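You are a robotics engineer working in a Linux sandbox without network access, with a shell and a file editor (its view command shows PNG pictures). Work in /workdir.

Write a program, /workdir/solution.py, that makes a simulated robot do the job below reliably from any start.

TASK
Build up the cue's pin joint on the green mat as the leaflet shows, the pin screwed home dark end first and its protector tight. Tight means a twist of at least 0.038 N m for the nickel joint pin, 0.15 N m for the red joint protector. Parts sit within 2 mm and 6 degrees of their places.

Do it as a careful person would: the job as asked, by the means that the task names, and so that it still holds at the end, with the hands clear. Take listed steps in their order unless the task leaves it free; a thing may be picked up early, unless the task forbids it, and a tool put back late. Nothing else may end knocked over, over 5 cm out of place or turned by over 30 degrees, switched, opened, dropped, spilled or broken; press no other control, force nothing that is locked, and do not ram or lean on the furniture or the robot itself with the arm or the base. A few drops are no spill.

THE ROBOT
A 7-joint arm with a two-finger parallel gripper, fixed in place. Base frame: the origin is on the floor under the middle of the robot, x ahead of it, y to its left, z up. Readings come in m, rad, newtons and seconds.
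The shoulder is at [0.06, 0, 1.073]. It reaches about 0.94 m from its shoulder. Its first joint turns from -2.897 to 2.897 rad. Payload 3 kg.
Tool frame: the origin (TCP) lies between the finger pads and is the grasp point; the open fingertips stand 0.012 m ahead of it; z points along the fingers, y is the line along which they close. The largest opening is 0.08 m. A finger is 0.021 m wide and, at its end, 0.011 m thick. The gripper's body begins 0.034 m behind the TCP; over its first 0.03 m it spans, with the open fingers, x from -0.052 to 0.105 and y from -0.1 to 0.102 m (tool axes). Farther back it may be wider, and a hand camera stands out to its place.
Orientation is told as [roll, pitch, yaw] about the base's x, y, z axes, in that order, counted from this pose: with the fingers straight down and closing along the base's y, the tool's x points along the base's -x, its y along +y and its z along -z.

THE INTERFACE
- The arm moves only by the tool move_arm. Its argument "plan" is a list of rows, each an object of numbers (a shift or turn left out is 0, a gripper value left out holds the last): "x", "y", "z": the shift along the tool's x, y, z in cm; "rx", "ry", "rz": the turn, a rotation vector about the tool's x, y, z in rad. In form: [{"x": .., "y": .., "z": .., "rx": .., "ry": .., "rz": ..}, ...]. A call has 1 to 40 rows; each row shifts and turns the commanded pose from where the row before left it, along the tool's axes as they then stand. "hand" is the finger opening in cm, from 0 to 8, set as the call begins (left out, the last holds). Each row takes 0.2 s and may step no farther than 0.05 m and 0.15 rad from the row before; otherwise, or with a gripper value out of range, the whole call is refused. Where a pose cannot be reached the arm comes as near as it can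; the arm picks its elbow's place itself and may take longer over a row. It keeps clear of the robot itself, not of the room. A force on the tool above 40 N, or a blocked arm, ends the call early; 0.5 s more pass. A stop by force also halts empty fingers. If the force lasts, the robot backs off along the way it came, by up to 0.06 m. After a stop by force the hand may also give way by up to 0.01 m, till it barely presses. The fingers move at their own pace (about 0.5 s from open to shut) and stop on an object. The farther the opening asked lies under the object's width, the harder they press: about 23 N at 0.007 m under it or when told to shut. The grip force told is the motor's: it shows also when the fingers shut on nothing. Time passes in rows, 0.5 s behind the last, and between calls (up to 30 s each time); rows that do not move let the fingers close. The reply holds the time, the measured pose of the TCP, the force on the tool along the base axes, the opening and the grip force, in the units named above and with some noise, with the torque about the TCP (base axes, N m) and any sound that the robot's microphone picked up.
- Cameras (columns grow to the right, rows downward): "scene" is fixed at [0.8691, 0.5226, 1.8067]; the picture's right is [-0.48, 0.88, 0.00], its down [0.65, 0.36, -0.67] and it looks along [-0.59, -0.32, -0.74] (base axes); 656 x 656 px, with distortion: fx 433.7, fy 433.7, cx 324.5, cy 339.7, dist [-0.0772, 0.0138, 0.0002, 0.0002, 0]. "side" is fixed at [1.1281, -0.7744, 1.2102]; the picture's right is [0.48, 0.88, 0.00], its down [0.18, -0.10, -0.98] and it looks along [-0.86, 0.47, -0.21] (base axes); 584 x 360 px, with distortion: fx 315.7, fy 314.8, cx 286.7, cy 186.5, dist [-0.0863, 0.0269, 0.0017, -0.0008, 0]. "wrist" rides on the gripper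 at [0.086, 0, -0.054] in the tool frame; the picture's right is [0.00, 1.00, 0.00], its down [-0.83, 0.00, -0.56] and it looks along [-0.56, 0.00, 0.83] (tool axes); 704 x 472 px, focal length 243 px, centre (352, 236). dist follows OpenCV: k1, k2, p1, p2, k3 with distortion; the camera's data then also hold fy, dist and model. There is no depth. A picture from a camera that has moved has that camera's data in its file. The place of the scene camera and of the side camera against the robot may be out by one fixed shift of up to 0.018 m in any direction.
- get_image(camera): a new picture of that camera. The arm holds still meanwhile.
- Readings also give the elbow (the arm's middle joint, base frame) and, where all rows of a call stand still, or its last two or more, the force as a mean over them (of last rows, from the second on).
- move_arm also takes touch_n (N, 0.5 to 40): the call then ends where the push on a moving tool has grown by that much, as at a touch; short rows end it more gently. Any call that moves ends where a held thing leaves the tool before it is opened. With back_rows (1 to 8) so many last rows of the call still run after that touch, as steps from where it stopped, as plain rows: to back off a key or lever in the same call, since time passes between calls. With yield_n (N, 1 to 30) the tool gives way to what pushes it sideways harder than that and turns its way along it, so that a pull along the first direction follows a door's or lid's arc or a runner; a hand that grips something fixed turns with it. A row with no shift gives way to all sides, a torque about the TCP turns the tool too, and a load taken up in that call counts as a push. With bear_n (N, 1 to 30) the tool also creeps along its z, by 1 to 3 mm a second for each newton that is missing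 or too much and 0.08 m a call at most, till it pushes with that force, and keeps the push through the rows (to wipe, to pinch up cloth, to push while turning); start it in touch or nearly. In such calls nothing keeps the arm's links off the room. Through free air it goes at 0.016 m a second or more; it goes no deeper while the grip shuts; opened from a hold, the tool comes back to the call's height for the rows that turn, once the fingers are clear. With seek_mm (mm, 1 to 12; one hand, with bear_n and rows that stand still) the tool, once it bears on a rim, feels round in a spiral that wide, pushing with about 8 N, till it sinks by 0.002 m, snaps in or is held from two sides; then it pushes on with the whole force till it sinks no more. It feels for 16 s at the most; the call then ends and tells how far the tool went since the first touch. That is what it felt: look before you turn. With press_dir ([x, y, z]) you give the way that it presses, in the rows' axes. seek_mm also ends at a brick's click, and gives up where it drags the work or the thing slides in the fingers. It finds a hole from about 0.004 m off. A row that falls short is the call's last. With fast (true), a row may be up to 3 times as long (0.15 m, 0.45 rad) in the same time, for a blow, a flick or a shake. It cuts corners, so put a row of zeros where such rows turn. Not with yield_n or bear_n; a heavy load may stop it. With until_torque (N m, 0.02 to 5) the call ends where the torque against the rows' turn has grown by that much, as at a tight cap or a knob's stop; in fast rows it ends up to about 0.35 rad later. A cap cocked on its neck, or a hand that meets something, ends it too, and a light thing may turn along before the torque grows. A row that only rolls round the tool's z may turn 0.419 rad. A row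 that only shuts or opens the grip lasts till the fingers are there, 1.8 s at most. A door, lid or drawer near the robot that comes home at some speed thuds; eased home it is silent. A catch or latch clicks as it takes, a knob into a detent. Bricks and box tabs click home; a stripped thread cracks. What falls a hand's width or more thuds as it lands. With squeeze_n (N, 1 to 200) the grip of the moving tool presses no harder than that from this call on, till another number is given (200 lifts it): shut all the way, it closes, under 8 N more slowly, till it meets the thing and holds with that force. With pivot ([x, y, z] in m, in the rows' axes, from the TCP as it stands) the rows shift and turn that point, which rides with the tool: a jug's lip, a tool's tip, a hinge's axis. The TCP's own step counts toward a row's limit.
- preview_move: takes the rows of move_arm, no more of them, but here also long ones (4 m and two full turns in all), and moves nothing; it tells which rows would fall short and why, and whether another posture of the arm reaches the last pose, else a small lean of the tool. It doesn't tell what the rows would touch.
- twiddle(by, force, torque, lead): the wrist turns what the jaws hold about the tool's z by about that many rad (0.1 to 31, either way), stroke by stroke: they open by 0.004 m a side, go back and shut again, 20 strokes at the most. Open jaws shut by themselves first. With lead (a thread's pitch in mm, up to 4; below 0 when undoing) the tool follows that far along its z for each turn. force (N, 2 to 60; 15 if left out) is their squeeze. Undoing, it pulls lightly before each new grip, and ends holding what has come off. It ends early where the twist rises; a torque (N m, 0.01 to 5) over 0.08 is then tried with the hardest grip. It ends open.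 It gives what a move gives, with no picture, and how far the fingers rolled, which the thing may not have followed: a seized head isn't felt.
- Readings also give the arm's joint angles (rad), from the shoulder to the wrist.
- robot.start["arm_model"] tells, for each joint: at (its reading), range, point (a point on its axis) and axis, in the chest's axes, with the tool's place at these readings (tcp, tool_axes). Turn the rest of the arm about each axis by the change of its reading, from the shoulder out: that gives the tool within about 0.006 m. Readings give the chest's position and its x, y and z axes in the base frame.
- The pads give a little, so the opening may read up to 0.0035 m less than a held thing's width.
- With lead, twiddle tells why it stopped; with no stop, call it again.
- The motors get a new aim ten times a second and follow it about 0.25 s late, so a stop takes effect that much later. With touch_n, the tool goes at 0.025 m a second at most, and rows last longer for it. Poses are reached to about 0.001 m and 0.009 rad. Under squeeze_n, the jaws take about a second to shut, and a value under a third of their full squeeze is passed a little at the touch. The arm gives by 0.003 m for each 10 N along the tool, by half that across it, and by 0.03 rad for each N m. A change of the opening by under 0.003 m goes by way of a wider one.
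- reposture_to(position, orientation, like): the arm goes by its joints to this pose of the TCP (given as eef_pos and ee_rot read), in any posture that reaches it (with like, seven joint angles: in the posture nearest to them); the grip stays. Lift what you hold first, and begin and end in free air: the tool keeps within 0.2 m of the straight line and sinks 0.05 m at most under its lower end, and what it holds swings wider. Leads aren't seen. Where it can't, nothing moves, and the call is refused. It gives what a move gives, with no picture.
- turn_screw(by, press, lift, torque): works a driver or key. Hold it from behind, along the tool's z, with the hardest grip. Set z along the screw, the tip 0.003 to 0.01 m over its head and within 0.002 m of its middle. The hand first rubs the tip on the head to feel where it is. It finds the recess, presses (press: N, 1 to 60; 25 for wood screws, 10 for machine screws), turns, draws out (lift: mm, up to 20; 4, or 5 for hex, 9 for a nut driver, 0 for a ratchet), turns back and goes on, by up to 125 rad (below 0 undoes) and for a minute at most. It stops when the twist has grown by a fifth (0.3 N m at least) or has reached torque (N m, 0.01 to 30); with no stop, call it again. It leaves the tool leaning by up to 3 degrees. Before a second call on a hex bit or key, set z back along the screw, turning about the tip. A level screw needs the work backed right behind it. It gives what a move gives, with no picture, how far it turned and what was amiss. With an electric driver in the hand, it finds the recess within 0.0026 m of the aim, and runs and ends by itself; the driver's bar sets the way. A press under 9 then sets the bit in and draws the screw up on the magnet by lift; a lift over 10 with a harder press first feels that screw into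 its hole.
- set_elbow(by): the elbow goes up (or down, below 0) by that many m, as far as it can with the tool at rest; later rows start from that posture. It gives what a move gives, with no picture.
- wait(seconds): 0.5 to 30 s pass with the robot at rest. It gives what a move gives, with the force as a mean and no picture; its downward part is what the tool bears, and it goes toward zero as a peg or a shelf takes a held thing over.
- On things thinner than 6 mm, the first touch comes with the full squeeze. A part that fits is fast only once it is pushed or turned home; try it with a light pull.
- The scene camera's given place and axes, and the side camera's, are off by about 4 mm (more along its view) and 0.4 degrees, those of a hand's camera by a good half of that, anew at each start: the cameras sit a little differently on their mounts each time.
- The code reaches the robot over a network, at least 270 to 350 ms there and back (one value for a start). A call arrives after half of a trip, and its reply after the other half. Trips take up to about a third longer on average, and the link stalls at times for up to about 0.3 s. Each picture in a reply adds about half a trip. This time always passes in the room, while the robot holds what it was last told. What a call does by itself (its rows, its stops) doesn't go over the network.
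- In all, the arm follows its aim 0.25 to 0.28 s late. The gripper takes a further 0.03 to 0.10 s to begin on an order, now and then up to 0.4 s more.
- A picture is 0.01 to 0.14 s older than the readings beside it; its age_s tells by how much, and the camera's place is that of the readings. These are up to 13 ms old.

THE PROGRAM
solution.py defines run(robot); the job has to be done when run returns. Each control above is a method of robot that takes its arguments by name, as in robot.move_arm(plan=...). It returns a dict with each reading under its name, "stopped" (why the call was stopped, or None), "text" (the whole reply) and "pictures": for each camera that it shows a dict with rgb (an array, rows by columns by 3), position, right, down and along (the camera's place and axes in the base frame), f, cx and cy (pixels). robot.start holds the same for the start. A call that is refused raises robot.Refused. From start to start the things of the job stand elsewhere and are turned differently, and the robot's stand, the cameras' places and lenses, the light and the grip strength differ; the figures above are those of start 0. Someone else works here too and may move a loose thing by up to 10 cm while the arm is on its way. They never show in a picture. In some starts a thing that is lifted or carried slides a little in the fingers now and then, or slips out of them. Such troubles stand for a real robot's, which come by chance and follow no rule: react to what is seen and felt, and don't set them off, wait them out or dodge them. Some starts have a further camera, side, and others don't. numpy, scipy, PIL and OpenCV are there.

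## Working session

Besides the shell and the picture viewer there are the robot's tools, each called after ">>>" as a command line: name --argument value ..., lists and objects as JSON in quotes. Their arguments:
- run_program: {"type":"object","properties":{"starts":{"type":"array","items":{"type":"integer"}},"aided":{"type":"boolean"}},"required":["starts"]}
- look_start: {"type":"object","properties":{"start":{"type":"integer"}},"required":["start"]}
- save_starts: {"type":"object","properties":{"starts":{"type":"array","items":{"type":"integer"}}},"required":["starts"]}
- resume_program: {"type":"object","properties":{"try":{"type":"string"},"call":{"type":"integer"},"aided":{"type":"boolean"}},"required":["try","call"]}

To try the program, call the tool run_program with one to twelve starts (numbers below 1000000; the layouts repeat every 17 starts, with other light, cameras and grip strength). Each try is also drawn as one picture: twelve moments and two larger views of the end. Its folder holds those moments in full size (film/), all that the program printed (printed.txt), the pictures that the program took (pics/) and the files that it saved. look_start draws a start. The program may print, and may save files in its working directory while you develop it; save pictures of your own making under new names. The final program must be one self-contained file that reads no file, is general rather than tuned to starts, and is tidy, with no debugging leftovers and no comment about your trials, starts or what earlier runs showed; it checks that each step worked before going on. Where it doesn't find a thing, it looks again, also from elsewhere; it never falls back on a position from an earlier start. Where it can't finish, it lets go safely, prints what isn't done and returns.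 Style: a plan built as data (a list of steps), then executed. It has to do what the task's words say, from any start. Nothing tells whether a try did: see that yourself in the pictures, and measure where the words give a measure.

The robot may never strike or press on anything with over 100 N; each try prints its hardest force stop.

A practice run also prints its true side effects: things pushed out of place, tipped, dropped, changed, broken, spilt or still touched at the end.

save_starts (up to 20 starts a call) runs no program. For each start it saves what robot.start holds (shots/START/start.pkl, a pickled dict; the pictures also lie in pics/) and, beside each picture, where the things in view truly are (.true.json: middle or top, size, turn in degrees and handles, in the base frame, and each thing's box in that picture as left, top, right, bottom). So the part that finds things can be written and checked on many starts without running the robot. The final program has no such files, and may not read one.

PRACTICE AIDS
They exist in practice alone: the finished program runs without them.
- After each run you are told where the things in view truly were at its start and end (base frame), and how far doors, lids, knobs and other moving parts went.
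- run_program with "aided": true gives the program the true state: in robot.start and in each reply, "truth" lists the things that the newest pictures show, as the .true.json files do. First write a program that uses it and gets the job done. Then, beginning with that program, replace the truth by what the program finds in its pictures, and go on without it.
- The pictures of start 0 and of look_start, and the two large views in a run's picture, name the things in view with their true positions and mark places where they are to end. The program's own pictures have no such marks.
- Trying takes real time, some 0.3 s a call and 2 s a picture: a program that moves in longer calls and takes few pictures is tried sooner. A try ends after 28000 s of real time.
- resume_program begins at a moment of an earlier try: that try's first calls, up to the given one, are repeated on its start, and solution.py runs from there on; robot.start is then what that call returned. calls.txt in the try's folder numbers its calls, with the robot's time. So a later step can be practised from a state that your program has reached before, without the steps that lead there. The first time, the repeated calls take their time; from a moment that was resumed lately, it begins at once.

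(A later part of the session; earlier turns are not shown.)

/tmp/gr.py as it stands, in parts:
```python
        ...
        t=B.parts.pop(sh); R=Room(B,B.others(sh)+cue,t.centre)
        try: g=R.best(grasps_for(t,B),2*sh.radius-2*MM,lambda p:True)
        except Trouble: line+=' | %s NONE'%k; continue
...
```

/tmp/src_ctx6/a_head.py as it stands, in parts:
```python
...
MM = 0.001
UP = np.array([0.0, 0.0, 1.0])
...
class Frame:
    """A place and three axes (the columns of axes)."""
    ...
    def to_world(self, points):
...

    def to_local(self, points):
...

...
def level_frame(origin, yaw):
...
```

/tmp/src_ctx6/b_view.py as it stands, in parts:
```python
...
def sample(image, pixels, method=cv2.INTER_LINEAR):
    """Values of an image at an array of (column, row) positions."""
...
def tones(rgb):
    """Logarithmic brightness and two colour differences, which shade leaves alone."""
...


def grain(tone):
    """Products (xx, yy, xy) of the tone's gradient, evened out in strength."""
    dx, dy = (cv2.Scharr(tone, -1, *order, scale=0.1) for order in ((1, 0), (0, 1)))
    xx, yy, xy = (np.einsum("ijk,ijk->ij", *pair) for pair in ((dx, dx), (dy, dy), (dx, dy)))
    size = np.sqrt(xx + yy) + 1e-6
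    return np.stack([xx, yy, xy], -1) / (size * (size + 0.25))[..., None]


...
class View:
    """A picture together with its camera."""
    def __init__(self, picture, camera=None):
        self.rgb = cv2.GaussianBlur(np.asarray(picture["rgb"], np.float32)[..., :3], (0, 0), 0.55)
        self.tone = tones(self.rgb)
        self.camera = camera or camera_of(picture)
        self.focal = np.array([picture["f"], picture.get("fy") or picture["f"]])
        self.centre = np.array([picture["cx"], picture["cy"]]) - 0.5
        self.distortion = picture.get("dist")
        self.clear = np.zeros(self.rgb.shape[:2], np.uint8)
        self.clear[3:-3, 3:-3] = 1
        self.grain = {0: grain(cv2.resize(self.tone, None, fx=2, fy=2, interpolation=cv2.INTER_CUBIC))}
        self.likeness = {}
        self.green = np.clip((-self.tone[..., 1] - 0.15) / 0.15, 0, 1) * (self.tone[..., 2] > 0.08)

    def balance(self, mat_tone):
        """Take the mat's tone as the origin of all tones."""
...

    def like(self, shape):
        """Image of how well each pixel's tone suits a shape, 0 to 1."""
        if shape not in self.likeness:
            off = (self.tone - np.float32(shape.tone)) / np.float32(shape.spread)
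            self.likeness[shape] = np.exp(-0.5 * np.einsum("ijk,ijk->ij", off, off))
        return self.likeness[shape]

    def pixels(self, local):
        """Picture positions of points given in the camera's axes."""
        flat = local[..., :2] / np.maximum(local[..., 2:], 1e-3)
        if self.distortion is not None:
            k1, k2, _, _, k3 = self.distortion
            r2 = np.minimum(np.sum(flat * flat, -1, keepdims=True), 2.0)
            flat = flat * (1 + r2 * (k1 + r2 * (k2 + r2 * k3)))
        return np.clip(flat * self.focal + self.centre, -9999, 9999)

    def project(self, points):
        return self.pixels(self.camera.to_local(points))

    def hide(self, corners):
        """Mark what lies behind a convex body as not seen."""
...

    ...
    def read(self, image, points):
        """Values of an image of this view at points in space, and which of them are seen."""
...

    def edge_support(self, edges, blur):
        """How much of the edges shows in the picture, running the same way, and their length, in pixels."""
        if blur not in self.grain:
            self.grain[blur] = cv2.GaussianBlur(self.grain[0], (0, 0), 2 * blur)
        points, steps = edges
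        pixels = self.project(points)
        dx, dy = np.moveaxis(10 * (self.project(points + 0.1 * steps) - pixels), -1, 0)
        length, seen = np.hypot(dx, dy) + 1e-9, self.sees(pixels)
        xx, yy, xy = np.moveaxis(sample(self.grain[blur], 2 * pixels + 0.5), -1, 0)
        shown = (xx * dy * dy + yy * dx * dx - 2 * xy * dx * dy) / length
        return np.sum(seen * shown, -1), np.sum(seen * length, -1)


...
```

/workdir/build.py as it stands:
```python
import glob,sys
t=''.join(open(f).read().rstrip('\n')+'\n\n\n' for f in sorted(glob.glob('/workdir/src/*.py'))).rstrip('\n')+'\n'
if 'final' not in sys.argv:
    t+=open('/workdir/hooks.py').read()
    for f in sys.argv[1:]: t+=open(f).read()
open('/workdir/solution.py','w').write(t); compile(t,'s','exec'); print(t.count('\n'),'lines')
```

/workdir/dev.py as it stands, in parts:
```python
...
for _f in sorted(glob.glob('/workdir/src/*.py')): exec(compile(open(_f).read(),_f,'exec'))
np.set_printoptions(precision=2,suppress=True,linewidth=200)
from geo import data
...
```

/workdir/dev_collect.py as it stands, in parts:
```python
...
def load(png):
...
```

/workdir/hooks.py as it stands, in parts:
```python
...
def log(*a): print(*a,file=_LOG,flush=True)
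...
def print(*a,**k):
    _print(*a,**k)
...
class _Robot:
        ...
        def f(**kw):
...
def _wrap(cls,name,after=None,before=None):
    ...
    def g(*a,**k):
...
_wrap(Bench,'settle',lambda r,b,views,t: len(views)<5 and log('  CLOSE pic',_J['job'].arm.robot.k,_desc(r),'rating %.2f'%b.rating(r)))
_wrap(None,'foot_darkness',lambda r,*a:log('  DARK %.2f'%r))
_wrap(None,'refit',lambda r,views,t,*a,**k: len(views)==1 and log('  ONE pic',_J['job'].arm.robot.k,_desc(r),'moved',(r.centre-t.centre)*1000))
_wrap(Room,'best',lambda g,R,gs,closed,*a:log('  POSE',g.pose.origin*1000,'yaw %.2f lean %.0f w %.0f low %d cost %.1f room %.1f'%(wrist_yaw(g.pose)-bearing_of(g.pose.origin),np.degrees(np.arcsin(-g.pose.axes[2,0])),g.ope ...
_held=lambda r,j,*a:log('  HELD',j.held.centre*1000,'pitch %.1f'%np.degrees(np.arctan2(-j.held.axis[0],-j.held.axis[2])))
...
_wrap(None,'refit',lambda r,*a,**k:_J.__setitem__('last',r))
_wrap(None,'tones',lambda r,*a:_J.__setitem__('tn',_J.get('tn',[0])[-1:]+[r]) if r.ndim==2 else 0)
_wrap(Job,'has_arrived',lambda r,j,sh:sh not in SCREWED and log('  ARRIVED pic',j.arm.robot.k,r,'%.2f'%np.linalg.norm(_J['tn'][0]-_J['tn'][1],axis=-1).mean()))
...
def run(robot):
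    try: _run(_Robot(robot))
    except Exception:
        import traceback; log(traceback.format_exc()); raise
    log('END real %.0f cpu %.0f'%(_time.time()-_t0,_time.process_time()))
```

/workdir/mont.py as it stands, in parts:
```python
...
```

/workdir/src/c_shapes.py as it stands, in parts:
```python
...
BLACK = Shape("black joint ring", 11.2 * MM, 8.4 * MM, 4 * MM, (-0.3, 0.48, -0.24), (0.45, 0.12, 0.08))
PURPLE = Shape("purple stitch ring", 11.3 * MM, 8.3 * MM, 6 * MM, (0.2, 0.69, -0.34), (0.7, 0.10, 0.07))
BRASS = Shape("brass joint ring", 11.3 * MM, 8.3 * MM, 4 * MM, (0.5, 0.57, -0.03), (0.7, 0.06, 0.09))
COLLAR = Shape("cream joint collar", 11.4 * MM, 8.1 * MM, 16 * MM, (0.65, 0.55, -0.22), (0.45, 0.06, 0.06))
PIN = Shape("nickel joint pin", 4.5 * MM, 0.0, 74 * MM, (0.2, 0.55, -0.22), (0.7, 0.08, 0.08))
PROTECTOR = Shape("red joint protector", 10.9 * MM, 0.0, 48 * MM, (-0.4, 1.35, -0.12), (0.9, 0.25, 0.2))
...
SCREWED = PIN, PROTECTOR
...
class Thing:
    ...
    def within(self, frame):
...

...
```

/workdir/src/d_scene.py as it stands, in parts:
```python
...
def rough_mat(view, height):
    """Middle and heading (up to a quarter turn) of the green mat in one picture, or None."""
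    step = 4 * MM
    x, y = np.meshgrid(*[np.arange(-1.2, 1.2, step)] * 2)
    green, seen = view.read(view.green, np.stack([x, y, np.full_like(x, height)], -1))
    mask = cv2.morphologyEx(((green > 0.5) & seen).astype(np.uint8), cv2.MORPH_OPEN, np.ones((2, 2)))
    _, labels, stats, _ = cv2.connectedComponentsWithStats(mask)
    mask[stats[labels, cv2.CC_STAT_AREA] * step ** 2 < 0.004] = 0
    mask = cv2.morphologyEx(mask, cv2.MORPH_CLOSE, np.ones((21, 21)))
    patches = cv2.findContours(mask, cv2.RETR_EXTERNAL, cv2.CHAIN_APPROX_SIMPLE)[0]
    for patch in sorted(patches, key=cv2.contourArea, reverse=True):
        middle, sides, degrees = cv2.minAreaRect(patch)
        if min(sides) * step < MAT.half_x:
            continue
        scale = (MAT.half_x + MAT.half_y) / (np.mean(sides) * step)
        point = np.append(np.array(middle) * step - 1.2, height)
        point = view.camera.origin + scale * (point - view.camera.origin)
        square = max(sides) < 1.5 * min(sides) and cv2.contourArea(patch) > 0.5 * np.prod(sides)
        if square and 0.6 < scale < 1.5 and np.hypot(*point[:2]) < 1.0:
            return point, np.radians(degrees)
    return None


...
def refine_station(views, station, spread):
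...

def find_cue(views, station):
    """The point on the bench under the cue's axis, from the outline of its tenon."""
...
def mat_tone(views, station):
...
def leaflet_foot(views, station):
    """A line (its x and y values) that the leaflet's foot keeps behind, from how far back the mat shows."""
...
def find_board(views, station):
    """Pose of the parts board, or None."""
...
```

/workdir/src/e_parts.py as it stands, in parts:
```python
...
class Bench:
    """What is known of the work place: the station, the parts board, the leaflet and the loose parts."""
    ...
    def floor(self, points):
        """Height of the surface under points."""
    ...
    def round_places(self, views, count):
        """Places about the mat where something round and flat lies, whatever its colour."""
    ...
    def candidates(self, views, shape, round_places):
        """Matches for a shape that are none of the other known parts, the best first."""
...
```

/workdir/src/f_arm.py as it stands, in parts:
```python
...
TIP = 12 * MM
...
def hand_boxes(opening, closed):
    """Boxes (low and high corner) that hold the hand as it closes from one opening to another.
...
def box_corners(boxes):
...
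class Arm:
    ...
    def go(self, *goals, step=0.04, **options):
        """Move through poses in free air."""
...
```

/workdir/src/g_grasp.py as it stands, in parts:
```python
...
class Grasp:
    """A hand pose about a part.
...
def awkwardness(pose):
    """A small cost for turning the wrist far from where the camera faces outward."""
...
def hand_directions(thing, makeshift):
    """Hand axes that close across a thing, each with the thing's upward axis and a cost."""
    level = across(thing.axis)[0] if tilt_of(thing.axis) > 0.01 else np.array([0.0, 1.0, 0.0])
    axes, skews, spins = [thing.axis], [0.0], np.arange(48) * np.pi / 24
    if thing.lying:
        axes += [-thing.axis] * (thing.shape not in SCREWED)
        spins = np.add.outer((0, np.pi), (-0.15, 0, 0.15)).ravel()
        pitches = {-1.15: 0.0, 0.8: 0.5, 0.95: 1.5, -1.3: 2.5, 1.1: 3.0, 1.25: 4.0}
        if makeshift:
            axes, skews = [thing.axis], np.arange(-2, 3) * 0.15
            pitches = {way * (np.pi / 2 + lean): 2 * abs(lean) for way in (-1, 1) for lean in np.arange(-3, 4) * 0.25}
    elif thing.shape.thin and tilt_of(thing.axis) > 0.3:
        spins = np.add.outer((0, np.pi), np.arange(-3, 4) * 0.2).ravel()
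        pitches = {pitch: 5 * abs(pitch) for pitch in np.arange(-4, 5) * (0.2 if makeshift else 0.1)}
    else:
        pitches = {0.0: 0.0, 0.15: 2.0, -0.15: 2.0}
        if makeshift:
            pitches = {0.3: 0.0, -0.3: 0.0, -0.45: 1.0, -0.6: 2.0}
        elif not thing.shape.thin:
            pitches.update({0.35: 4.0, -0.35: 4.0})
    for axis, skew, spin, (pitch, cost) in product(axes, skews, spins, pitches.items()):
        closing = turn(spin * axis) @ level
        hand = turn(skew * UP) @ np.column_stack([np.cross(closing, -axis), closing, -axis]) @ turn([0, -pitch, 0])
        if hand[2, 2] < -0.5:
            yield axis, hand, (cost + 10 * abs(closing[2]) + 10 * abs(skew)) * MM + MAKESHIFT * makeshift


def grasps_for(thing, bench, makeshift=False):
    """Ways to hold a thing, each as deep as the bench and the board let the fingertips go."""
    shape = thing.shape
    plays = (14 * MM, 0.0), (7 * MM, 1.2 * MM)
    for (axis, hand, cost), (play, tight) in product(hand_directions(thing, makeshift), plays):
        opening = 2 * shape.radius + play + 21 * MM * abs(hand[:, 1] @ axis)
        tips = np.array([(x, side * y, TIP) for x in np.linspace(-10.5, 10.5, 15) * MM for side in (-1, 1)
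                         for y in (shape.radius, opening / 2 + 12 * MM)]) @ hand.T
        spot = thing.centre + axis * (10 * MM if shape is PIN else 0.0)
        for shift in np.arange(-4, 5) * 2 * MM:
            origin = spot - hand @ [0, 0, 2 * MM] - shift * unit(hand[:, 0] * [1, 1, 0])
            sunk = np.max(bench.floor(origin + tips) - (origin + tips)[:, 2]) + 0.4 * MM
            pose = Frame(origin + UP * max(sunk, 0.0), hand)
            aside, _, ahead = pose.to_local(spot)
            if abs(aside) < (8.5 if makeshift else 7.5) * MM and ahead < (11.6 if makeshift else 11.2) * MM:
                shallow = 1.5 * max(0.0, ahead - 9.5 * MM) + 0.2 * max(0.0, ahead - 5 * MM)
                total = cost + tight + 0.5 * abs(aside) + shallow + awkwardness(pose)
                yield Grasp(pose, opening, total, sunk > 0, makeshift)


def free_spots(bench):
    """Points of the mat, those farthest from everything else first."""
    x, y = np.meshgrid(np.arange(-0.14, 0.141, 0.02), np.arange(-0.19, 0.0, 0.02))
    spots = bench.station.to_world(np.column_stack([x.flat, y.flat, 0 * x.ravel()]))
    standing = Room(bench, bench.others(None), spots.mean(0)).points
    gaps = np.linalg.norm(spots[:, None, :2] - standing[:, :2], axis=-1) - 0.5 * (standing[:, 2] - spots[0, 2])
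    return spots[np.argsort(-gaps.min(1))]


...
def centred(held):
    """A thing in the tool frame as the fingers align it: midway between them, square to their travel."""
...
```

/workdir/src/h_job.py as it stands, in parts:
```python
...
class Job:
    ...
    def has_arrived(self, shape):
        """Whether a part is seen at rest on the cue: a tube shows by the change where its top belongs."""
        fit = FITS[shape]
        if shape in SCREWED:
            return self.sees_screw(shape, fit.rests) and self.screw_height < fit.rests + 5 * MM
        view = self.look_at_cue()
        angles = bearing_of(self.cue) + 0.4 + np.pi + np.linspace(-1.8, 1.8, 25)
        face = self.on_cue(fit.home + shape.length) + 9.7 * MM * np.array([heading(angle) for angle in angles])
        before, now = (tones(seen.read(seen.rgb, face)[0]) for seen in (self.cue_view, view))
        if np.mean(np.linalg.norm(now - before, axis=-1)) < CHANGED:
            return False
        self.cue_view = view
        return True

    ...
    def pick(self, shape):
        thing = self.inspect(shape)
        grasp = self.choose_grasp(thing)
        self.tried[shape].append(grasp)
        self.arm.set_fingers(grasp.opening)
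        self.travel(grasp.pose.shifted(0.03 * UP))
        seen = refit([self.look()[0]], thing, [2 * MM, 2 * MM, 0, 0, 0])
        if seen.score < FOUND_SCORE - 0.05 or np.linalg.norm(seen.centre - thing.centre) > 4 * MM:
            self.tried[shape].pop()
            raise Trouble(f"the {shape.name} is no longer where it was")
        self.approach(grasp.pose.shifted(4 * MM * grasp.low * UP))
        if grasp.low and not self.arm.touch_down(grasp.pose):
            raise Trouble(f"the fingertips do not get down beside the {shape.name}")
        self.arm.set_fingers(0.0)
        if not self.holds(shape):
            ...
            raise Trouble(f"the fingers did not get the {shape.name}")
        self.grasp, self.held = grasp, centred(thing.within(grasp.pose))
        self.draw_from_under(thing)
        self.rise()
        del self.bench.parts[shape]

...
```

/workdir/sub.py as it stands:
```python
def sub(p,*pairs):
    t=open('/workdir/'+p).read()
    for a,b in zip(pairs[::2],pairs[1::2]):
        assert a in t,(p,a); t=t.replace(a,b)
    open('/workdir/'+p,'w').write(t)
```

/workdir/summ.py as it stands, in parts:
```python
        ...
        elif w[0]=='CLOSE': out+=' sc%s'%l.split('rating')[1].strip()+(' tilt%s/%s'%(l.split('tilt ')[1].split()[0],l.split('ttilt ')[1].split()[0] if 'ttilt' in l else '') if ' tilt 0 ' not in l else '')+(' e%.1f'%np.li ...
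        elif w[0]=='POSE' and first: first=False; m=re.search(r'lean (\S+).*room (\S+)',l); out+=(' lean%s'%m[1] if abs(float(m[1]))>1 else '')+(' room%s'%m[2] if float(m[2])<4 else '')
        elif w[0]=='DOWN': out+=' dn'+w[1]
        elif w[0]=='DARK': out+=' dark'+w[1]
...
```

```bash
cd /workdir && cat > /tmp/ed.py <<'EOF'
exec(open('/workdir/sub.py').read())
t=open('src/g_grasp.py').read()
a=t.index('def grasps_for'); b=t.index('def free_spots')
t=t[:a]+'''def grasps_for(thing, bench, makeshift=False):
    """Ways to hold a thing, each as deep as the bench and the board let the fingertips go."""
    shape = thing.shape
    spot = thing.centre + thing.axis * (10 * MM if shape is PIN else 0.0)
    asides = np.linspace(-1, 1, 9) * (8.4 if makeshift else 7.2) * MM
    aheads = np.array([2, 4, 6, 8, 9, 10, 10.6, 11.2] + [11.6] * makeshift) * MM
    holds = np.stack(np.meshgrid(asides, [0.0], aheads), -1)[0]
    plays = (14 * MM, 0.0), (7 * MM, 1.2 * MM)
    for (hand, cost), (play, tight) in product(hand_directions(thing, makeshift), plays):
        opening = 2 * shape.radius + play + 21 * MM * abs(hand[:, 1] @ thing.axis)
        tips = np.array([(x, side * y, TIP) for x in np.linspace(-10.5, 10.5, 8) * MM for side in (-1, 1)
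                         for y in (shape.radius, opening / 2 + 12 * MM)]) @ hand.T
        origins = spot - holds @ hand.T
        points = origins[:, :, None] + tips
        gaps = np.min(points[..., 2] - bench.floor(points), -1) - 0.4 * MM
        for row in np.flatnonzero(gaps.max(1) > 0):
            depth = np.argmax(gaps[row] > 0)
            gap = gaps[row, depth]
            low = bool(gap < 2.1 * MM)
            pose = Frame(origins[row, depth] - UP * gap * low, hand)
            aside, _, ahead = pose.to_local(spot)
            shallow = 1.5 * max(0.0, ahead - 9.5 * MM) + 0.2 * max(0.0, ahead - 5 * MM)
            yield Grasp(pose, opening, cost + tight + 0.5 * abs(aside) + shallow + awkwardness(pose), low, makeshift)


'''+t[b:]
open('src/g_grasp.py','w').write(t)
sub('src/g_grasp.py','yield axis, hand, (cost','yield hand, (cost',"each with the thing's upward axis and a cost","each with a cost")
sub('src/h_job.py','''        self.grasp, self.held = grasp, centred(thing.within(grasp.pose))
''','''        self.grasp, self.held = grasp, centred(thing.within(grasp.pose))
        if shape not in SCREWED and self.held.axis[2] > 0:
            self.held.axis = -self.held.axis
''')
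sub('hooks.py',"'yaw %.2f lean %.0f w %.0f low %d cost","'MAKESHIFT'*g.makeshift,'yaw %.2f lean %.0f w %.0f low %d cost",
"_wrap(None,'foot_darkness'","_wrap(None,'brightness',lambda r,v,p:log('  BRIGHT',len(v),'%.2f'%r))\n_wrap(Job,'better_place',lambda r,j:log('  SETDOWN',j.station.to_local(r.origin)*1000,'yaw %.2f'%(r.yaw-j.station.yaw)))\n_wrap(None,'foot_darkness'")
sub('summ.py',"        elif w[0]=='DOWN'","        elif w[0]=='SETDOWN': out+=' SETDOWN'; first=True\n        elif w[0]=='DOWN'","out+=(' lean%s'","out+=' MK'*('MAKESHIFT' in l)+(' lean%s'")
sub('/../tmp/gr.py','grasps_for(t,B),','[*grasps_for(t,B),*grasps_for(t,B,True)],',"% (k[:3]".replace('% ','%'),"%(k[:3]+'*'*g.makeshift")
EOF
python /tmp/ed.py; bash /tmp/all.sh /tmp/gr.py
```

```text
0  | cre c5.0 y-0.0 l-21 w37 x0 z6 p9 | red c5.0 y-0.0 l24 w36 x-0 z5 p-66 3s
1  | bla c1.2 y-0.4 l0 w36 x5 z10 p-0 | bra c5.0 y-0.4 l-21 w37 x0 z9 p6 | cre c5.0 y0.0 l20 w37 x-6 z9 p20 13s
2  | bla c0.5 y0.4 l-0 w36 x4 z10 p-0 4s
3  | bla c5.0 y3.1 l-21 w36 x0 z10 p6 | cre c4.5 y-0.4 l-0 w37 x0 z9 p9 4s
4  | pur c5.0 y1.4 l-39 w37 x1 z7 p6 | bra c0.0 y0.9 l-0 w37 x-2 z10 p-0 | cre* c4.1 y0.2 l-0 w40 x0 z1 p81 9s
5  | bla c5.0 y1.4 l0 w36 x4 z10 p-0 | pur c5.0 y-0.3 l-0 w37 x7 z9 p-0 | red c5.0 y-0.7 l20 w36 x0 z2 p20 2s
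6  2s
7  | bla c3.9 y0.0 l-24 w36 x0 z10 p6 2s
8  | bla c2.4 y-0.0 l-0 w36 x0 z10 p-0 | red c5.0 y-0.8 l20 w36 x0 z2 p20 3s
9  2s
10  | bla c0.4 y0.3 l-0 w29 x0 z10 p-0 4s
11  4s
12  4s
13  4s
14  | bra c5.0 y0.0 l28 w37 x-0 z10 p-17 3s
15  | pur c5.0 y-0.0 l-20 w37 x0 z10 p11 | bra c4.8 y1.6 l0 w37 x4 z10 p-0 2s
16  | bra c5.0 y-0.0 l-0 w37 x-5 z10 p0 2s
```

```bash
cd /workdir && python build.py
```

```text
1638 lines
```

>>> run_program --starts '[34,38,48,39,40,41,43,46,47,49]' --aided true

```text
start 34: the program did not end by itself; ended at 34 s after 17 calls; force stops 0; side effects: none; picture: runs/026_start34/film.png
truly, at the start (base frame, m): purple stitch ring middle [0.395, 0.512, 0.743], turned 178.0 degrees; cream joint collar middle [0.259, 0.496, 0.753], turned 34.0 degrees; nickel joint pin middle [0.371, 0.453, 0.788], turned 0.0 degrees; red joint protector middle [0.39, 0.389, 0.751], turned -180.0 degrees; screw-in bumper middle [0.61, 0.583, 0.875], turned 0.0 degrees; joint parts board middle [0.29, 0.453, 0.755], turned 0.0 degrees; cream butt cap middle [0.61, 0.583, 0.872], turned 0.0 degrees; red trim ring middle [0.61, 0.583, 0.858], turned 0.0 degrees; black stitch ring middle [0.61, 0.583, 0.853], turned 0.0 degrees; cracked sleeve middle [0.61, 0.583, 0.818], turned 0.0 degrees; sleeve middle [0.715, 0.458, 0.772], turned 0.0 degrees
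truly, at the end (base frame, m): black joint ring middle [0.177, 0.398, 0.742], turned -114.0 degrees; purple stitch ring middle [0.395, 0.512, 0.743], turned 178.0 degrees; brass joint ring middle [0.119, 0.538, 0.742], turned 170.0 degrees; cream joint collar middle [0.259, 0.496, 0.753], turned 34.0 degrees; nickel joint pin middle [0.371, 0.453, 0.788], turned 0.0 degrees; red joint protector middle [0.39, 0.389, 0.751], turned -180.0 degrees; joint parts board middle [0.29, 0.453, 0.755], turned 0.0 degrees; green tip tin middle [0.04, 0.573, 0.748], turned -6.0 degrees; blue chalk box middle [0.04, 0.478, 0.751], turned 8.0 degrees; pin joint leaflet middle [0.246, 0.857, 0.873], turned 7.0 degrees; white mailer right inner wall middle [-0.062, 0.5, 0.741], turned to 0.0 degrees (shut 90.0, open 0.0); white mailer right wall top middle [-0.095, 0.5, 0.741], turned to 0.0 degrees (shut 90.0, open 0.0); white mailer right outer wall middle [-0.128, 0.5, 0.741], turned to -0.0 degrees (shut 90.0, open 0.0); white mailer right back ear middle [-0.138, 0.583, 0.741], turned to 0.0 degrees (shut 90.0, open 0.0); cream butt cap middle [0.61, 0.583, 0.872], turned 0.0 degrees; red trim ring middle [0.61, 0.583, 0.858], turned 0.0 degrees
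truly, parts that move: white mailer right inner wall turns from 90 (shut) to 0 (open) degrees: 0 at the start, 0 to 0 on the way, 0 at the end; white mailer right wall top turns from 90 (shut) to 0 (open) degrees: 0 at the start, 0 to 0 on the way, 0 at the end; white mailer right outer wall turns from 90 (shut) to 0 (open) degrees: -0 at the start, -0 to -0 on the way, -0 at the end; white mailer right front ear turns from 90 (shut) to 0 (open) degrees: -0 at the start, -0 to -0 on the way, -0 at the end; white mailer right back ear turns from 90 (shut) to 0 (open) degrees: 0 at the start, 0 to 0 on the way, 0 at the end

start 38: the simulator could not run this start; take another

start 48: the simulator could not run this start; take another

start 39: the program did not end by itself; ended at 71 s after 23 calls; force stops 0; side effects: none; picture: runs/026_start39/film.png
truly, at the start (base frame, m): purple stitch ring middle [0.508, 0.553, 0.743], turned 41.0 degrees; brass joint ring middle [0.293, 0.448, 0.742], turned 118.0 degrees; cream joint collar middle [0.306, 0.584, 0.748], turned 36.0 degrees; nickel joint pin middle [0.458, 0.507, 0.788], turned -2.0 degrees; red joint protector middle [0.478, 0.71, 0.764], turned -87.0 degrees; joint parts board middle [0.377, 0.509, 0.755], turned -2.0 degrees; blue chalk box middle [0.14, 0.528, 0.751], turned 8.0 degrees; green tip tin middle [0.14, 0.623, 0.748], turned -6.0 degrees; screw-in bumper middle [0.71, 0.633, 0.875], turned 0.0 degrees; cream butt cap middle [0.71, 0.633, 0.872], turned 0.0 degrees
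truly, at the end (base frame, m): black joint ring middle [0.202, 0.533, 0.742], turned 24.0 degrees; purple stitch ring middle [0.508, 0.553, 0.743], turned 41.0 degrees; cream joint collar middle [0.306, 0.584, 0.748], turned 36.0 degrees; nickel joint pin middle [0.458, 0.507, 0.788], turned -2.0 degrees; red joint protector middle [0.478, 0.71, 0.764], turned -87.0 degrees; joint parts board middle [0.377, 0.509, 0.755], turned -2.0 degrees; green tip tin middle [0.14, 0.623, 0.748], turned -6.0 degrees; blue chalk box middle [0.14, 0.528, 0.751], turned 8.0 degrees; cream butt cap middle [0.71, 0.633, 0.872], turned 0.0 degrees; screw-in bumper middle [0.71, 0.633, 0.875], turned 0.0 degrees; cracked sleeve middle [0.71, 0.633, 0.818], turned 0.0 degrees; pin joint leaflet middle [0.313, 0.951, 0.873], turned -3.0 degrees; white mailer right inner wall middle [0.038, 0.55, 0.741], turned to 0.0 degrees (shut 90.0, open 0.0); white mailer right outer wall middle [-0.028, 0.55, 0.741], turned to -0.0 degrees (shut 90.0, open 0.0); white mailer right back ear middle [-0.038, 0.633, 0.741], turned to 0.0 degrees (shut 90.0, open 0.0)
truly, parts that move: white mailer right inner wall turns from 90 (shut) to 0 (open) degrees: 0 at the start, 0 to 0 on the way, 0 at the end; white mailer right wall top turns from 90 (shut) to 0 (open) degrees: 0 at the start, 0 to 0 on the way, 0 at the end; white mailer right outer wall turns from 90 (shut) to 0 (open) degrees: -0 at the start, -0 to -0 on the way, -0 at the end; white mailer right front ear turns from 90 (shut) to 0 (open) degrees: -0 at the start, -0 to -0 on the way, -0 at the end; white mailer right back ear turns from 90 (shut) to 0 (open) degrees: 0 at the start, 0 to 0 on the way, 0 at the end; white mailer right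 lid wing turns from 90 (shut) to 0 (open) degrees: 0 at the start, 0 to 0 on the way, 0 at the end

start 40: the program did not end by itself; ended at 35 s after 17 calls; force stops 0; side effects: none; picture: runs/026_start40/film.png
truly, at the start (base frame, m): black joint ring middle [0.602, 0.274, 0.742], turned -140.0 degrees; purple stitch ring middle [0.404, 0.284, 0.743], turned 5.0 degrees; brass joint ring middle [0.692, 0.084, 0.742], turned -113.0 degrees; cream joint collar middle [0.546, 0.347, 0.748], turned 79.0 degrees; nickel joint pin middle [0.59, 0.189, 0.788], turned -45.0 degrees; red joint protector middle [0.818, 0.235, 0.764], turned -116.0 degrees; joint parts board middle [0.532, 0.246, 0.755], turned -45.0 degrees
truly, at the end (base frame, m): black joint ring middle [0.602, 0.274, 0.742], turned -140.0 degrees; purple stitch ring middle [0.404, 0.284, 0.743], turned 5.0 degrees; brass joint ring middle [0.692, 0.084, 0.742], turned -113.0 degrees; cream joint collar middle [0.546, 0.347, 0.748], turned 79.0 degrees; nickel joint pin middle [0.59, 0.189, 0.788], turned -45.0 degrees; red joint protector middle [0.818, 0.235, 0.764], turned -116.0 degrees; joint parts board middle [0.532, 0.246, 0.755], turned -45.0 degrees; green tip tin middle [0.469, 0.483, 0.748], turned -51.0 degrees; blue chalk box middle [0.402, 0.416, 0.751], turned -37.0 degrees; pin joint leaflet middle [0.803, 0.537, 0.873], turned -33.0 degrees; white mailer right inner wall middle [0.345, 0.503, 0.741], turned to 0.0 degrees (shut 90.0, open 0.0); white mailer right wall top middle [0.322, 0.527, 0.741], turned to 0.0 degrees (shut 90.0, open 0.0); white mailer right outer wall middle [0.298, 0.55, 0.741], turned to -0.0 degrees (shut 90.0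, open 0.0); white mailer right back ear middle [0.35, 0.616, 0.741], turned to 0.0 degrees (shut 90.0, open 0.0); screw-in bumper middle [0.879, 0.087, 0.875], turned -45.0 degrees; cream butt cap middle [0.879, 0.087, 0.872], turned -45.0 degrees
truly, parts that move: white mailer right inner wall turns from 90 (shut) to 0 (open) degrees: 0 at the start, 0 to 0 on the way, 0 at the end; white mailer right wall top turns from 90 (shut) to 0 (open) degrees: 0 at the start, 0 to 0 on the way, 0 at the end; white mailer right outer wall turns from 90 (shut) to 0 (open) degrees: -0 at the start, -0 to -0 on the way, -0 at the end; white mailer right front ear turns from 90 (shut) to 0 (open) degrees: -0 at the start, -0 to -0 on the way, -0 at the end; white mailer right back ear turns from 90 (shut) to 0 (open) degrees: 0 at the start, 0 to 0 on the way, 0 at the end; white mailer right lid wing turns from 90 (shut) to 0 (open) degrees: 0 at the start, 0 to 0 on the way, 0 at the end

start 41: the program ran to its end; ended at 981 s after 270 calls; force stops 0; side effects: none; picture: runs/026_start41/film.png
truly, at the start (base frame, m): black joint ring middle [0.393, 0.497, 0.747], turned 161.0 degrees; purple stitch ring middle [0.264, 0.36, 0.743], turned -148.0 degrees; brass joint ring middle [0.182, 0.363, 0.742], turned -89.0 degrees; cream joint collar middle [0.375, 0.395, 0.748], turned -80.0 degrees; nickel joint pin middle [0.386, 0.456, 0.788], turned -1.0 degrees; red joint protector middle [0.173, 0.663, 0.764], turned -124.0 degrees; blue chalk box middle [0.09, 0.478, 0.751], turned 8.0 degrees; green tip tin middle [0.09, 0.573, 0.748], turned -6.0 degrees; joint parts board middle [0.305, 0.458, 0.755], turned -1.0 degrees; white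 mailer right inner wall middle [-0.012, 0.5, 0.741], turned to 0.0 degrees (shut 90.0, open 0.0); white mailer right outer wall middle [-0.078, 0.5, 0.741], turned to -0.0 degrees (shut 90.0, open 0.0); white mailer right back ear middle [-0.088, 0.583, 0.741], turned to 0.0 degrees (shut 90.0, open 0.0); white mailer right front ear middle [-0.088, 0.417, 0.741], turned to -0.0 degrees (shut 90.0, open 0.0); pin joint leaflet middle [0.258, 0.866, 0.873], turned -8.0 degrees; white mailer right lid wing middle [-0.094, 0.669, 0.741], turned to 0.0 degrees (shut 90.0, open 0.0)
truly, at the end (base frame, m): black joint ring middle [0.34, 0.603, 0.794], turned 150.0 degrees; purple stitch ring middle [0.34, 0.603, 0.799], turned -147.0 degrees; brass joint ring middle [0.34, 0.603, 0.804], turned -103.0 degrees; cream joint collar middle [0.34, 0.603, 0.814], turned -110.0 degrees; red joint protector middle [0.34, 0.603, 0.847], turned -148.0 degrees; joint parts board middle [0.304, 0.457, 0.755], turned -1.0 degrees; screw-in bumper middle [0.66, 0.583, 0.875], turned 0.0 degrees; cream butt cap middle [0.66, 0.583, 0.872], turned 0.0 degrees; blue chalk box middle [0.09, 0.478, 0.751], turned 8.0 degrees; cracked sleeve middle [0.66, 0.583, 0.818], turned 0.0 degrees; green tip tin middle [0.09, 0.573, 0.748], turned -6.0 degrees; pin joint leaflet middle [0.258, 0.866, 0.873], turned -8.0 degrees; white mailer right inner wall middle [-0.012, 0.5, 0.741], turned to 0.0 degrees (shut 90.0, open 0.0)
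truly, parts that move: white mailer right inner wall turns from 90 (shut) to 0 (open) degrees: 0 at the start, 0 to 0 on the way, 0 at the end; white mailer right outer wall turns from 90 (shut) to 0 (open) degrees: -0 at the start, -0 to -0 on the way, -0 at the end; white mailer right back ear turns from 90 (shut) to 0 (open) degrees: 0 at the start, 0 to 0 on the way, 0 at the end; white mailer right front ear turns from 90 (shut) to 0 (open) degrees: -0 at the start, -0 to -0 on the way, -0 at the end; white mailer right lid wing turns from 90 (shut) to 0 (open) degrees: 0 at the start, 0 to 0 on the way, 0 at the end; white mailer right wall top turns from 90 (shut) to 0 (open) degrees: 0 at the start, 0 to 0 on the way, 0 at the end; white mailer front wall turns from 90 (shut) to 0 (open) degrees: 0 at the start, 0 to 0 on the way, 0 at the end; white mailer back wall turns from 90 (shut) to 0 (open) degrees: -0 at the start, -0 to -0 on the way, -0 at the end
The pin joint is built.

start 43: the simulator could not run this start; take another

start 46: the simulator could not run this start; take another

start 47: the program did not end by itself; ended at 87 s after 23 calls; force stops 0; side effects: none; picture: runs/026_start47/film.png
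truly, at the start (base frame, m): black joint ring middle [0.376, 0.378, 0.742], turned 96.0 degrees; purple stitch ring middle [0.11, 0.414, 0.743], turned 123.0 degrees; brass joint ring middle [0.19, 0.465, 0.752], turned 72.0 degrees; cream joint collar middle [0.426, 0.377, 0.748], turned 132.0 degrees; nickel joint pin middle [0.371, 0.453, 0.788], turned 0.0 degrees; red joint protector middle [0.282, 0.521, 0.764], turned -42.0 degrees; joint parts board middle [0.29, 0.453, 0.755], turned 0.0 degrees; screw-in bumper middle [0.61, 0.583, 0.875], turned 0.0 degrees; cream butt cap middle [0.61, 0.583, 0.872], turned 0.0 degrees; red trim ring middle [0.61, 0.583, 0.858], turned 0.0 degrees; black stitch ring middle [0.61, 0.583, 0.853], turned 0.0 degrees; cracked sleeve middle [0.61, 0.583, 0.818], turned 0.0 degrees
truly, at the end (base frame, m): black joint ring middle [0.376, 0.378, 0.742], turned 96.0 degrees; brass joint ring middle [0.19, 0.465, 0.752], turned 72.0 degrees; cream joint collar middle [0.426, 0.377, 0.748], turned 132.0 degrees; nickel joint pin middle [0.371, 0.453, 0.788], turned 0.0 degrees; red joint protector middle [0.282, 0.521, 0.764], turned -42.0 degrees; joint parts board middle [0.29, 0.453, 0.755], turned 0.0 degrees; green tip tin middle [0.04, 0.573, 0.748], turned -6.0 degrees; pin joint leaflet middle [0.216, 0.858, 0.873], turned 16.0 degrees; blue chalk box middle [0.04, 0.478, 0.751], turned 8.0 degrees; cream butt cap middle [0.61, 0.583, 0.872], turned 0.0 degrees; screw-in bumper middle [0.61, 0.583, 0.875], turned 0.0 degrees; cracked sleeve middle [0.61, 0.583, 0.818], turned 0.0 degrees; white mailer right inner wall middle [-0.062, 0.5, 0.741], turned to 0.0 degrees (shut 90.0, open 0.0); white mailer right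 wall top middle [-0.095, 0.5, 0.741], turned to 0.0 degrees (shut 90.0, open 0.0); white mailer right outer wall middle [-0.128, 0.5, 0.741], turned to -0.0 degrees (shut 90.0, open 0.0); white mailer right back ear middle [-0.138, 0.583, 0.741], turned to 0.0 degrees (shut 90.0, open 0.0)
truly, parts that move: white mailer right inner wall turns from 90 (shut) to 0 (open) degrees: 0 at the start, 0 to 0 on the way, 0 at the end; white mailer right wall top turns from 90 (shut) to 0 (open) degrees: 0 at the start, 0 to 0 on the way, 0 at the end; white mailer right outer wall turns from 90 (shut) to 0 (open) degrees: -0 at the start, -0 to -0 on the way, -0 at the end; white mailer right front ear turns from 90 (shut) to 0 (open) degrees: -0 at the start, -0 to -0 on the way, -0 at the end; white mailer right back ear turns from 90 (shut) to 0 (open) degrees: 0 at the start, 0 to 0 on the way, 0 at the end; white mailer right lid wing turns from 90 (shut) to 0 (open) degrees: 0 at the start, 0 to 0 on the way, 0 at the end

start 49: the simulator could not run this start; take another
```

```bash
cd /workdir && for s in 34 39 40 47; do echo == $s; tail -3 runs/026_start$s/printed.txt; tail -2 runs/026_start$s/log.txt | cut -c1-200; done; ls runs | grep 026; free -m; cat /sys/fs/cgroup/memory.max /sys/fs/cgroup/memory.events /sys/fs/cgroup/memory.peak 2>/dev/null; df -h /workdir /tmp | cat; dmesg 2>/dev/null | tail -5; ps aux --sort=-rss | head -5 | cut -c1-150; python summ.py 026 41
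```

```text
== 34
    #14 mv7 t28 p 186.4 430.0 937.2 r 0.00 0.00 1.31 F 0.4 0.3 -0.1 M 0.01 w 79.9 g 0 
    #16 mv20 t34 p 206.2 563.1 948.4 r 0.00 0.00 -0.43 F 0.2 -0.0 -0.1 M 0.00 w 79.9 g 0 
== 39
    #20 mv22 t66 p 410.1 637.2 874.6 r 0.00 0.00 2.50 F 0.1 0.2 0.1 M 0.01 w 79.9 g 0 
    #22 mv15 t70 p 388.9 630.0 874.4 r 0.00 -0.00 1.50 F -0.1 0.3 -0.1 M -0.03 w 79.9 g 0 
== 40
    #14 mv7 t29 p 462.7 291.8 937.8 r 0.01 0.00 0.53 F -0.3 -0.2 -0.1 M 0.01 w 80.0 g 0 
    #16 mv20 t35 p 585.5 365.0 945.3 r 0.00 0.00 -1.21 F 0.5 0.0 0.1 M 0.00 w 80.0 g 0 
== 47
    #20 mv22 t50 p 311.1 589.5 874.1 r 0.00 0.00 2.61 F 0.1 -0.1 0.2 M 0.03 w 79.9 g 0 
    #22 mv15 t56 p 289.0 577.9 872.6 r 0.01 -0.01 1.60 F -0.3 0.1 0.1 M -0.02 w 79.9 g 0 
026_start34
026_start38
026_start39
026_start40
026_start41
026_start43
026_start46
026_start47
026_start48
026_start49
               total        used        free      shared  buff/cache   available
Mem:            3991         344        3676          13         190        3647
Swap:              0           0           0
Filesystem      Size  Used Avail Use% Mounted on
/dev/vda        252G  2.9G   79G   4% /
/dev/vda        252G  2.9G   79G   4% /
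USER       PID %CPU %MEM    VSZ   RSS TTY      STAT START   TIME COMMAND
root         1  0.4  0.3  68532 13864 ?        S<Ll 06:13   1:25 /process_api --firecracker-init --addr 0.0.0.0:2024 --max-ws-buffer-size 32768 --bloc
agent    14764  0.0  0.1   7112  4216 ?        R    11:46   0:00 ps aux --sort=-rss
agent    14766  0.0  0.0   7696  3268 ?        S    11:46   0:00 cut -c1-150
026_start41:
  black sc0.63 tilt32/28 e1.2 lean-21 dn0.2 h(2.5 -1.8) m(3.1 -1.1) s2:0.9 AT0.96
  purpl sc0.69 e0.9 dn-0.0 h(-1.4 1.3) m(-2.4 0.1) m(3.1 -0.0) s2:1.3 AT0.56
  brass sc0.83 e0.7 dn0.6 h(-0.7 -1.6) s2:0.1 AT0.37
  cream sc0.84 e0.4 dn1.6 h(-0.8 0.6) s2:-0.6 AT0.73
  pin sc0.54 e1.1 h(0.0 0.4) m(0.1 1.0) m(-0.8 0.1) s2:1.6 C0.48/7.0 scr C0.49/-2.0 tig C0.50/-0.1
  prote sc0.77 e1.3 h(-1.2 1.2) s2:-1.1 C0.76/7.9 scr C0.75/-2.2 tig C0.71/-2.8 DONE real 2083 cpu 152
```

```bash
cd /workdir && cat > /tmp/mem.py <<'EOF'
import resource,sys,glob,json,time,pickle
import numpy as np
for _f in sorted(glob.glob('/workdir/src/*.py')): exec(compile(open(_f).read(),_f,'exec'))
def peak(l): print(l,resource.getrusage(resource.RUSAGE_SELF).ru_maxrss//1024,'MB','%.1fs'%time.process_time(),flush=True)
peak('import')
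run='runs/026_start41'
fs=sorted(glob.glob(run+'/pics/*_wrist.png'),key=lambda f:int(f.split('/')[-1].split('_')[0]))[1:]
D={}; f=open(run+'/views.pkl','rb')
while True:
    try: r=pickle.load(f); D[r[0]]=r
    except EOFError: break
def V(k):
    k,n,co,ca,ho,ha,w,tone=D[k]; j=json.load(open(fs[k-1][:-3]+'json'))
    v=View(dict(rgb=cv2.imread(fs[k-1])[...,::-1],f=j['f'],cx=j['cx'],cy=j['cy']),Frame(co,ca))
    for c in box_corners(hand_boxes(w,w)[:7]): v.hide(Frame(ho,ha).to_world(c))
    return v
views=[V(k) for k in range(4,9)]; peak('views')
rough_mat(views[2],0.78); peak('rough')
st=refine_station(views,level_frame([.34,.603,.74],0),2*MM); tone=mat_tone(views,st); [v.balance(tone) for v in views]
B=Bench(st,find_board(views[1:]+views[:1],st),leaflet_foot(views,st)); peak('board'); rp=B.round_places(views,12); peak('round')
np.set_printoptions(precision=1,suppress=True)
for sh in (PROTECTOR,COLLAR,PURPLE,BRASS,BLACK,PIN):
    c=B.candidates(views,sh,rp); B.parts[sh]=c[0]; print(sh.name,c[0].centre*1000,'%.3f'%c[0].score)
peak('cands'); print(find_cue(views+[V(k) for k in (9,10,11)],st)*1000); peak('cue')
EOF
python /tmp/mem.py
cat > /tmp/ed.py <<'EOF'
exec(open('/workdir/sub.py').read())
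sub('src/b_view.py','''    dx, dy = (cv2.Scharr(tone, -1, *order, scale=0.1) for order in ((1, 0), (0, 1)))
    xx, yy, xy = (np.einsum("ijk,ijk->ij", *pair) for pair in ((dx, dx), (dy, dy), (dx, dy)))
    size = np.sqrt(xx + yy) + 1e-6
    return np.stack([xx, yy, xy], -1) / (size * (size + 0.25))[..., None]
''','''    products = np.zeros(tone.shape, np.float32)
    for channel in np.moveaxis(tone, -1, 0):
        dx, dy = (cv2.Scharr(channel, -1, *order, scale=0.1) for order in ((1, 0), (0, 1)))
        for index, (first, second) in enumerate(((dx, dx), (dy, dy), (dx, dy))):
            products[..., index] += first * second
    size = np.sqrt(products[..., :1] + products[..., 1:2]) + 1e-6
    products /= size * (size + 0.25)
    return products
''',
'''        self.rgb = cv2.GaussianBlur(np.asarray(picture["rgb"], np.float32)[..., :3], (0, 0), 0.55)
        self.tone = tones(self.rgb)
''','''        self.tone = tones(cv2.GaussianBlur(np.asarray(picture["rgb"], np.float32)[..., :3], (0, 0), 0.55))
''','np.zeros(self.rgb.shape[:2], np.uint8)','np.zeros(self.tone.shape[:2], np.uint8)',
'''        self.grain = {0: grain(cv2.resize(self.tone, None, fx=2, fy=2, interpolation=cv2.INTER_CUBIC))}
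        self.likeness = {}
''','''        self.grains, self.likeness = {}, {}
''',
'''    def like(self, shape):
        """Image of how well each pixel's tone suits a shape, 0 to 1."""
        if shape not in self.likeness:
            off = (self.tone - np.float32(shape.tone)) / np.float32(shape.spread)
            self.likeness[shape] = np.exp(-0.5 * np.einsum("ijk,ijk->ij", off, off))
        return self.likeness[shape]
''','''    def like(self, shape):
        """Image of how well each pixel's tone suits a shape, 0 to 1."""
        if shape not in self.likeness:
            off = (self.tone - np.float32(shape.tone)) / np.float32(shape.spread)
            self.likeness = dict(list(self.likeness.items())[-2:])
            self.likeness[shape] = np.exp(-0.5 * np.einsum("ijk,ijk->ij", off, off))
        return self.likeness[shape]

    def grain_at(self, pixels, blur):
        """The blurred grain at pixels. It is kept in bytes, and at twice the picture's size while sharp."""
        if not self.grains:
            products = grain(cv2.resize(self.tone, None, fx=2, fy=2, interpolation=cv2.INTER_CUBIC))
            products[..., 2] += 0.5
            self.grains[0] = cv2.convertScaleAbs(products, alpha=250)
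        if blur not in self.grains:
            blurred = cv2.GaussianBlur(self.grains[0], (0, 0), 2 * blur)
            self.grains[blur] = cv2.resize(blurred, None, fx=0.5, fy=0.5, interpolation=cv2.INTER_AREA)
        return sample(self.grains[blur], pixels if blur else 2 * pixels + 0.5) / 250 - [0, 0, 0.5]
''','''        if blur not in self.grain:
            self.grain[blur] = cv2.GaussianBlur(self.grain[0], (0, 0), 2 * blur)
''','','sample(self.grain[blur], 2 * pixels + 0.5)','self.grain_at(pixels, blur)')
sub('src/h_job.py','(tones(seen.read(seen.rgb, face)[0]) for seen','(seen.read(seen.tone, face)[0] for seen')
sub('src/d_scene.py','''    x, y = np.meshgrid(*[np.arange(-1.2, 1.2, step)] * 2)
    green, seen = view.read(view.green, np.stack([x, y, np.full_like(x, height)], -1))
''','''    line = np.arange(-1.2, 1.2, step)
    rows = [view.read(view.green, np.column_stack(np.broadcast_arrays(line, y, height))) for y in line]
    green, seen = map(np.array, zip(*rows))
''')
EOF
python /tmp/ed.py; python /tmp/mem.py
```

```text
import 82 MB 0.8s
views 304 MB 2.5s
rough 305 MB 2.5s
board 328 MB 3.3s
round 329 MB 3.6s
red joint protector [172.9 662.8 764. ] 0.766
cream joint collar [375.9 395.1 748. ] 0.783
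purple stitch ring [264.6 359.6 743. ] 0.670
brass joint ring [182.4 363.1 742. ] 0.765
black joint ring [393.7 497.4 747.4] 0.653
nickel joint pin [385.6 456.6 787. ] 0.520
cands 501 MB 17.0s
[339.8 603.2 740.1]
cue 660 MB 18.4s
import 83 MB 0.6s
views 125 MB 0.8s
rough 125 MB 0.9s
board 198 MB 2.1s
round 198 MB 2.5s
red joint protector [172.8 662.8 764. ] 0.766
cream joint collar [375.9 395.1 748. ] 0.783
purple stitch ring [264.6 359.6 743. ] 0.670
brass joint ring [182.4 363.1 742. ] 0.765
black joint ring [393.7 497.4 747.4] 0.653
nickel joint pin [385.6 456.6 787. ] 0.519
cands 198 MB 19.4s
[339.8 603.2 740.1]
cue 255 MB 20.7s
```

```bash
cd /workdir && cat > /tmp/ed.py <<'EOF'
exec(open('/workdir/sub.py').read())
sub('hooks.py',"_wrap(None,'tones',lambda r,*a:_J.__setitem__('tn',_J.get('tn',[0])[-1:]+[r]) if r.ndim==2 else 0)","_wrap(View,'read',lambda r,v,im,p:_J.__setitem__('tn',_J.get('tn',[0])[-1:]+[r[0]]) if r[0].shape==(25,3) else 0)",
"log('END real %.0f cpu %.0f'%(_time.time()-_t0,_time.process_time()))","import resource; log('END real %.0f cpu %.0f mb %d'%(_time.time()-_t0,_time.process_time(),resource.getrusage(0).ru_maxrss//1024))")
sub('dev.py',"np.set_printoptions(precision=2","_vi=View.__init__\ndef _vi2(s,p,c=None): _vi(s,p,c); s.rgb=np.asarray(p['rgb'],np.float32)[...,:3]\nView.__init__=_vi2\nnp.set_printoptions(precision=2")
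EOF
python /tmp/ed.py; python build.py
```

```text
1651 lines
```

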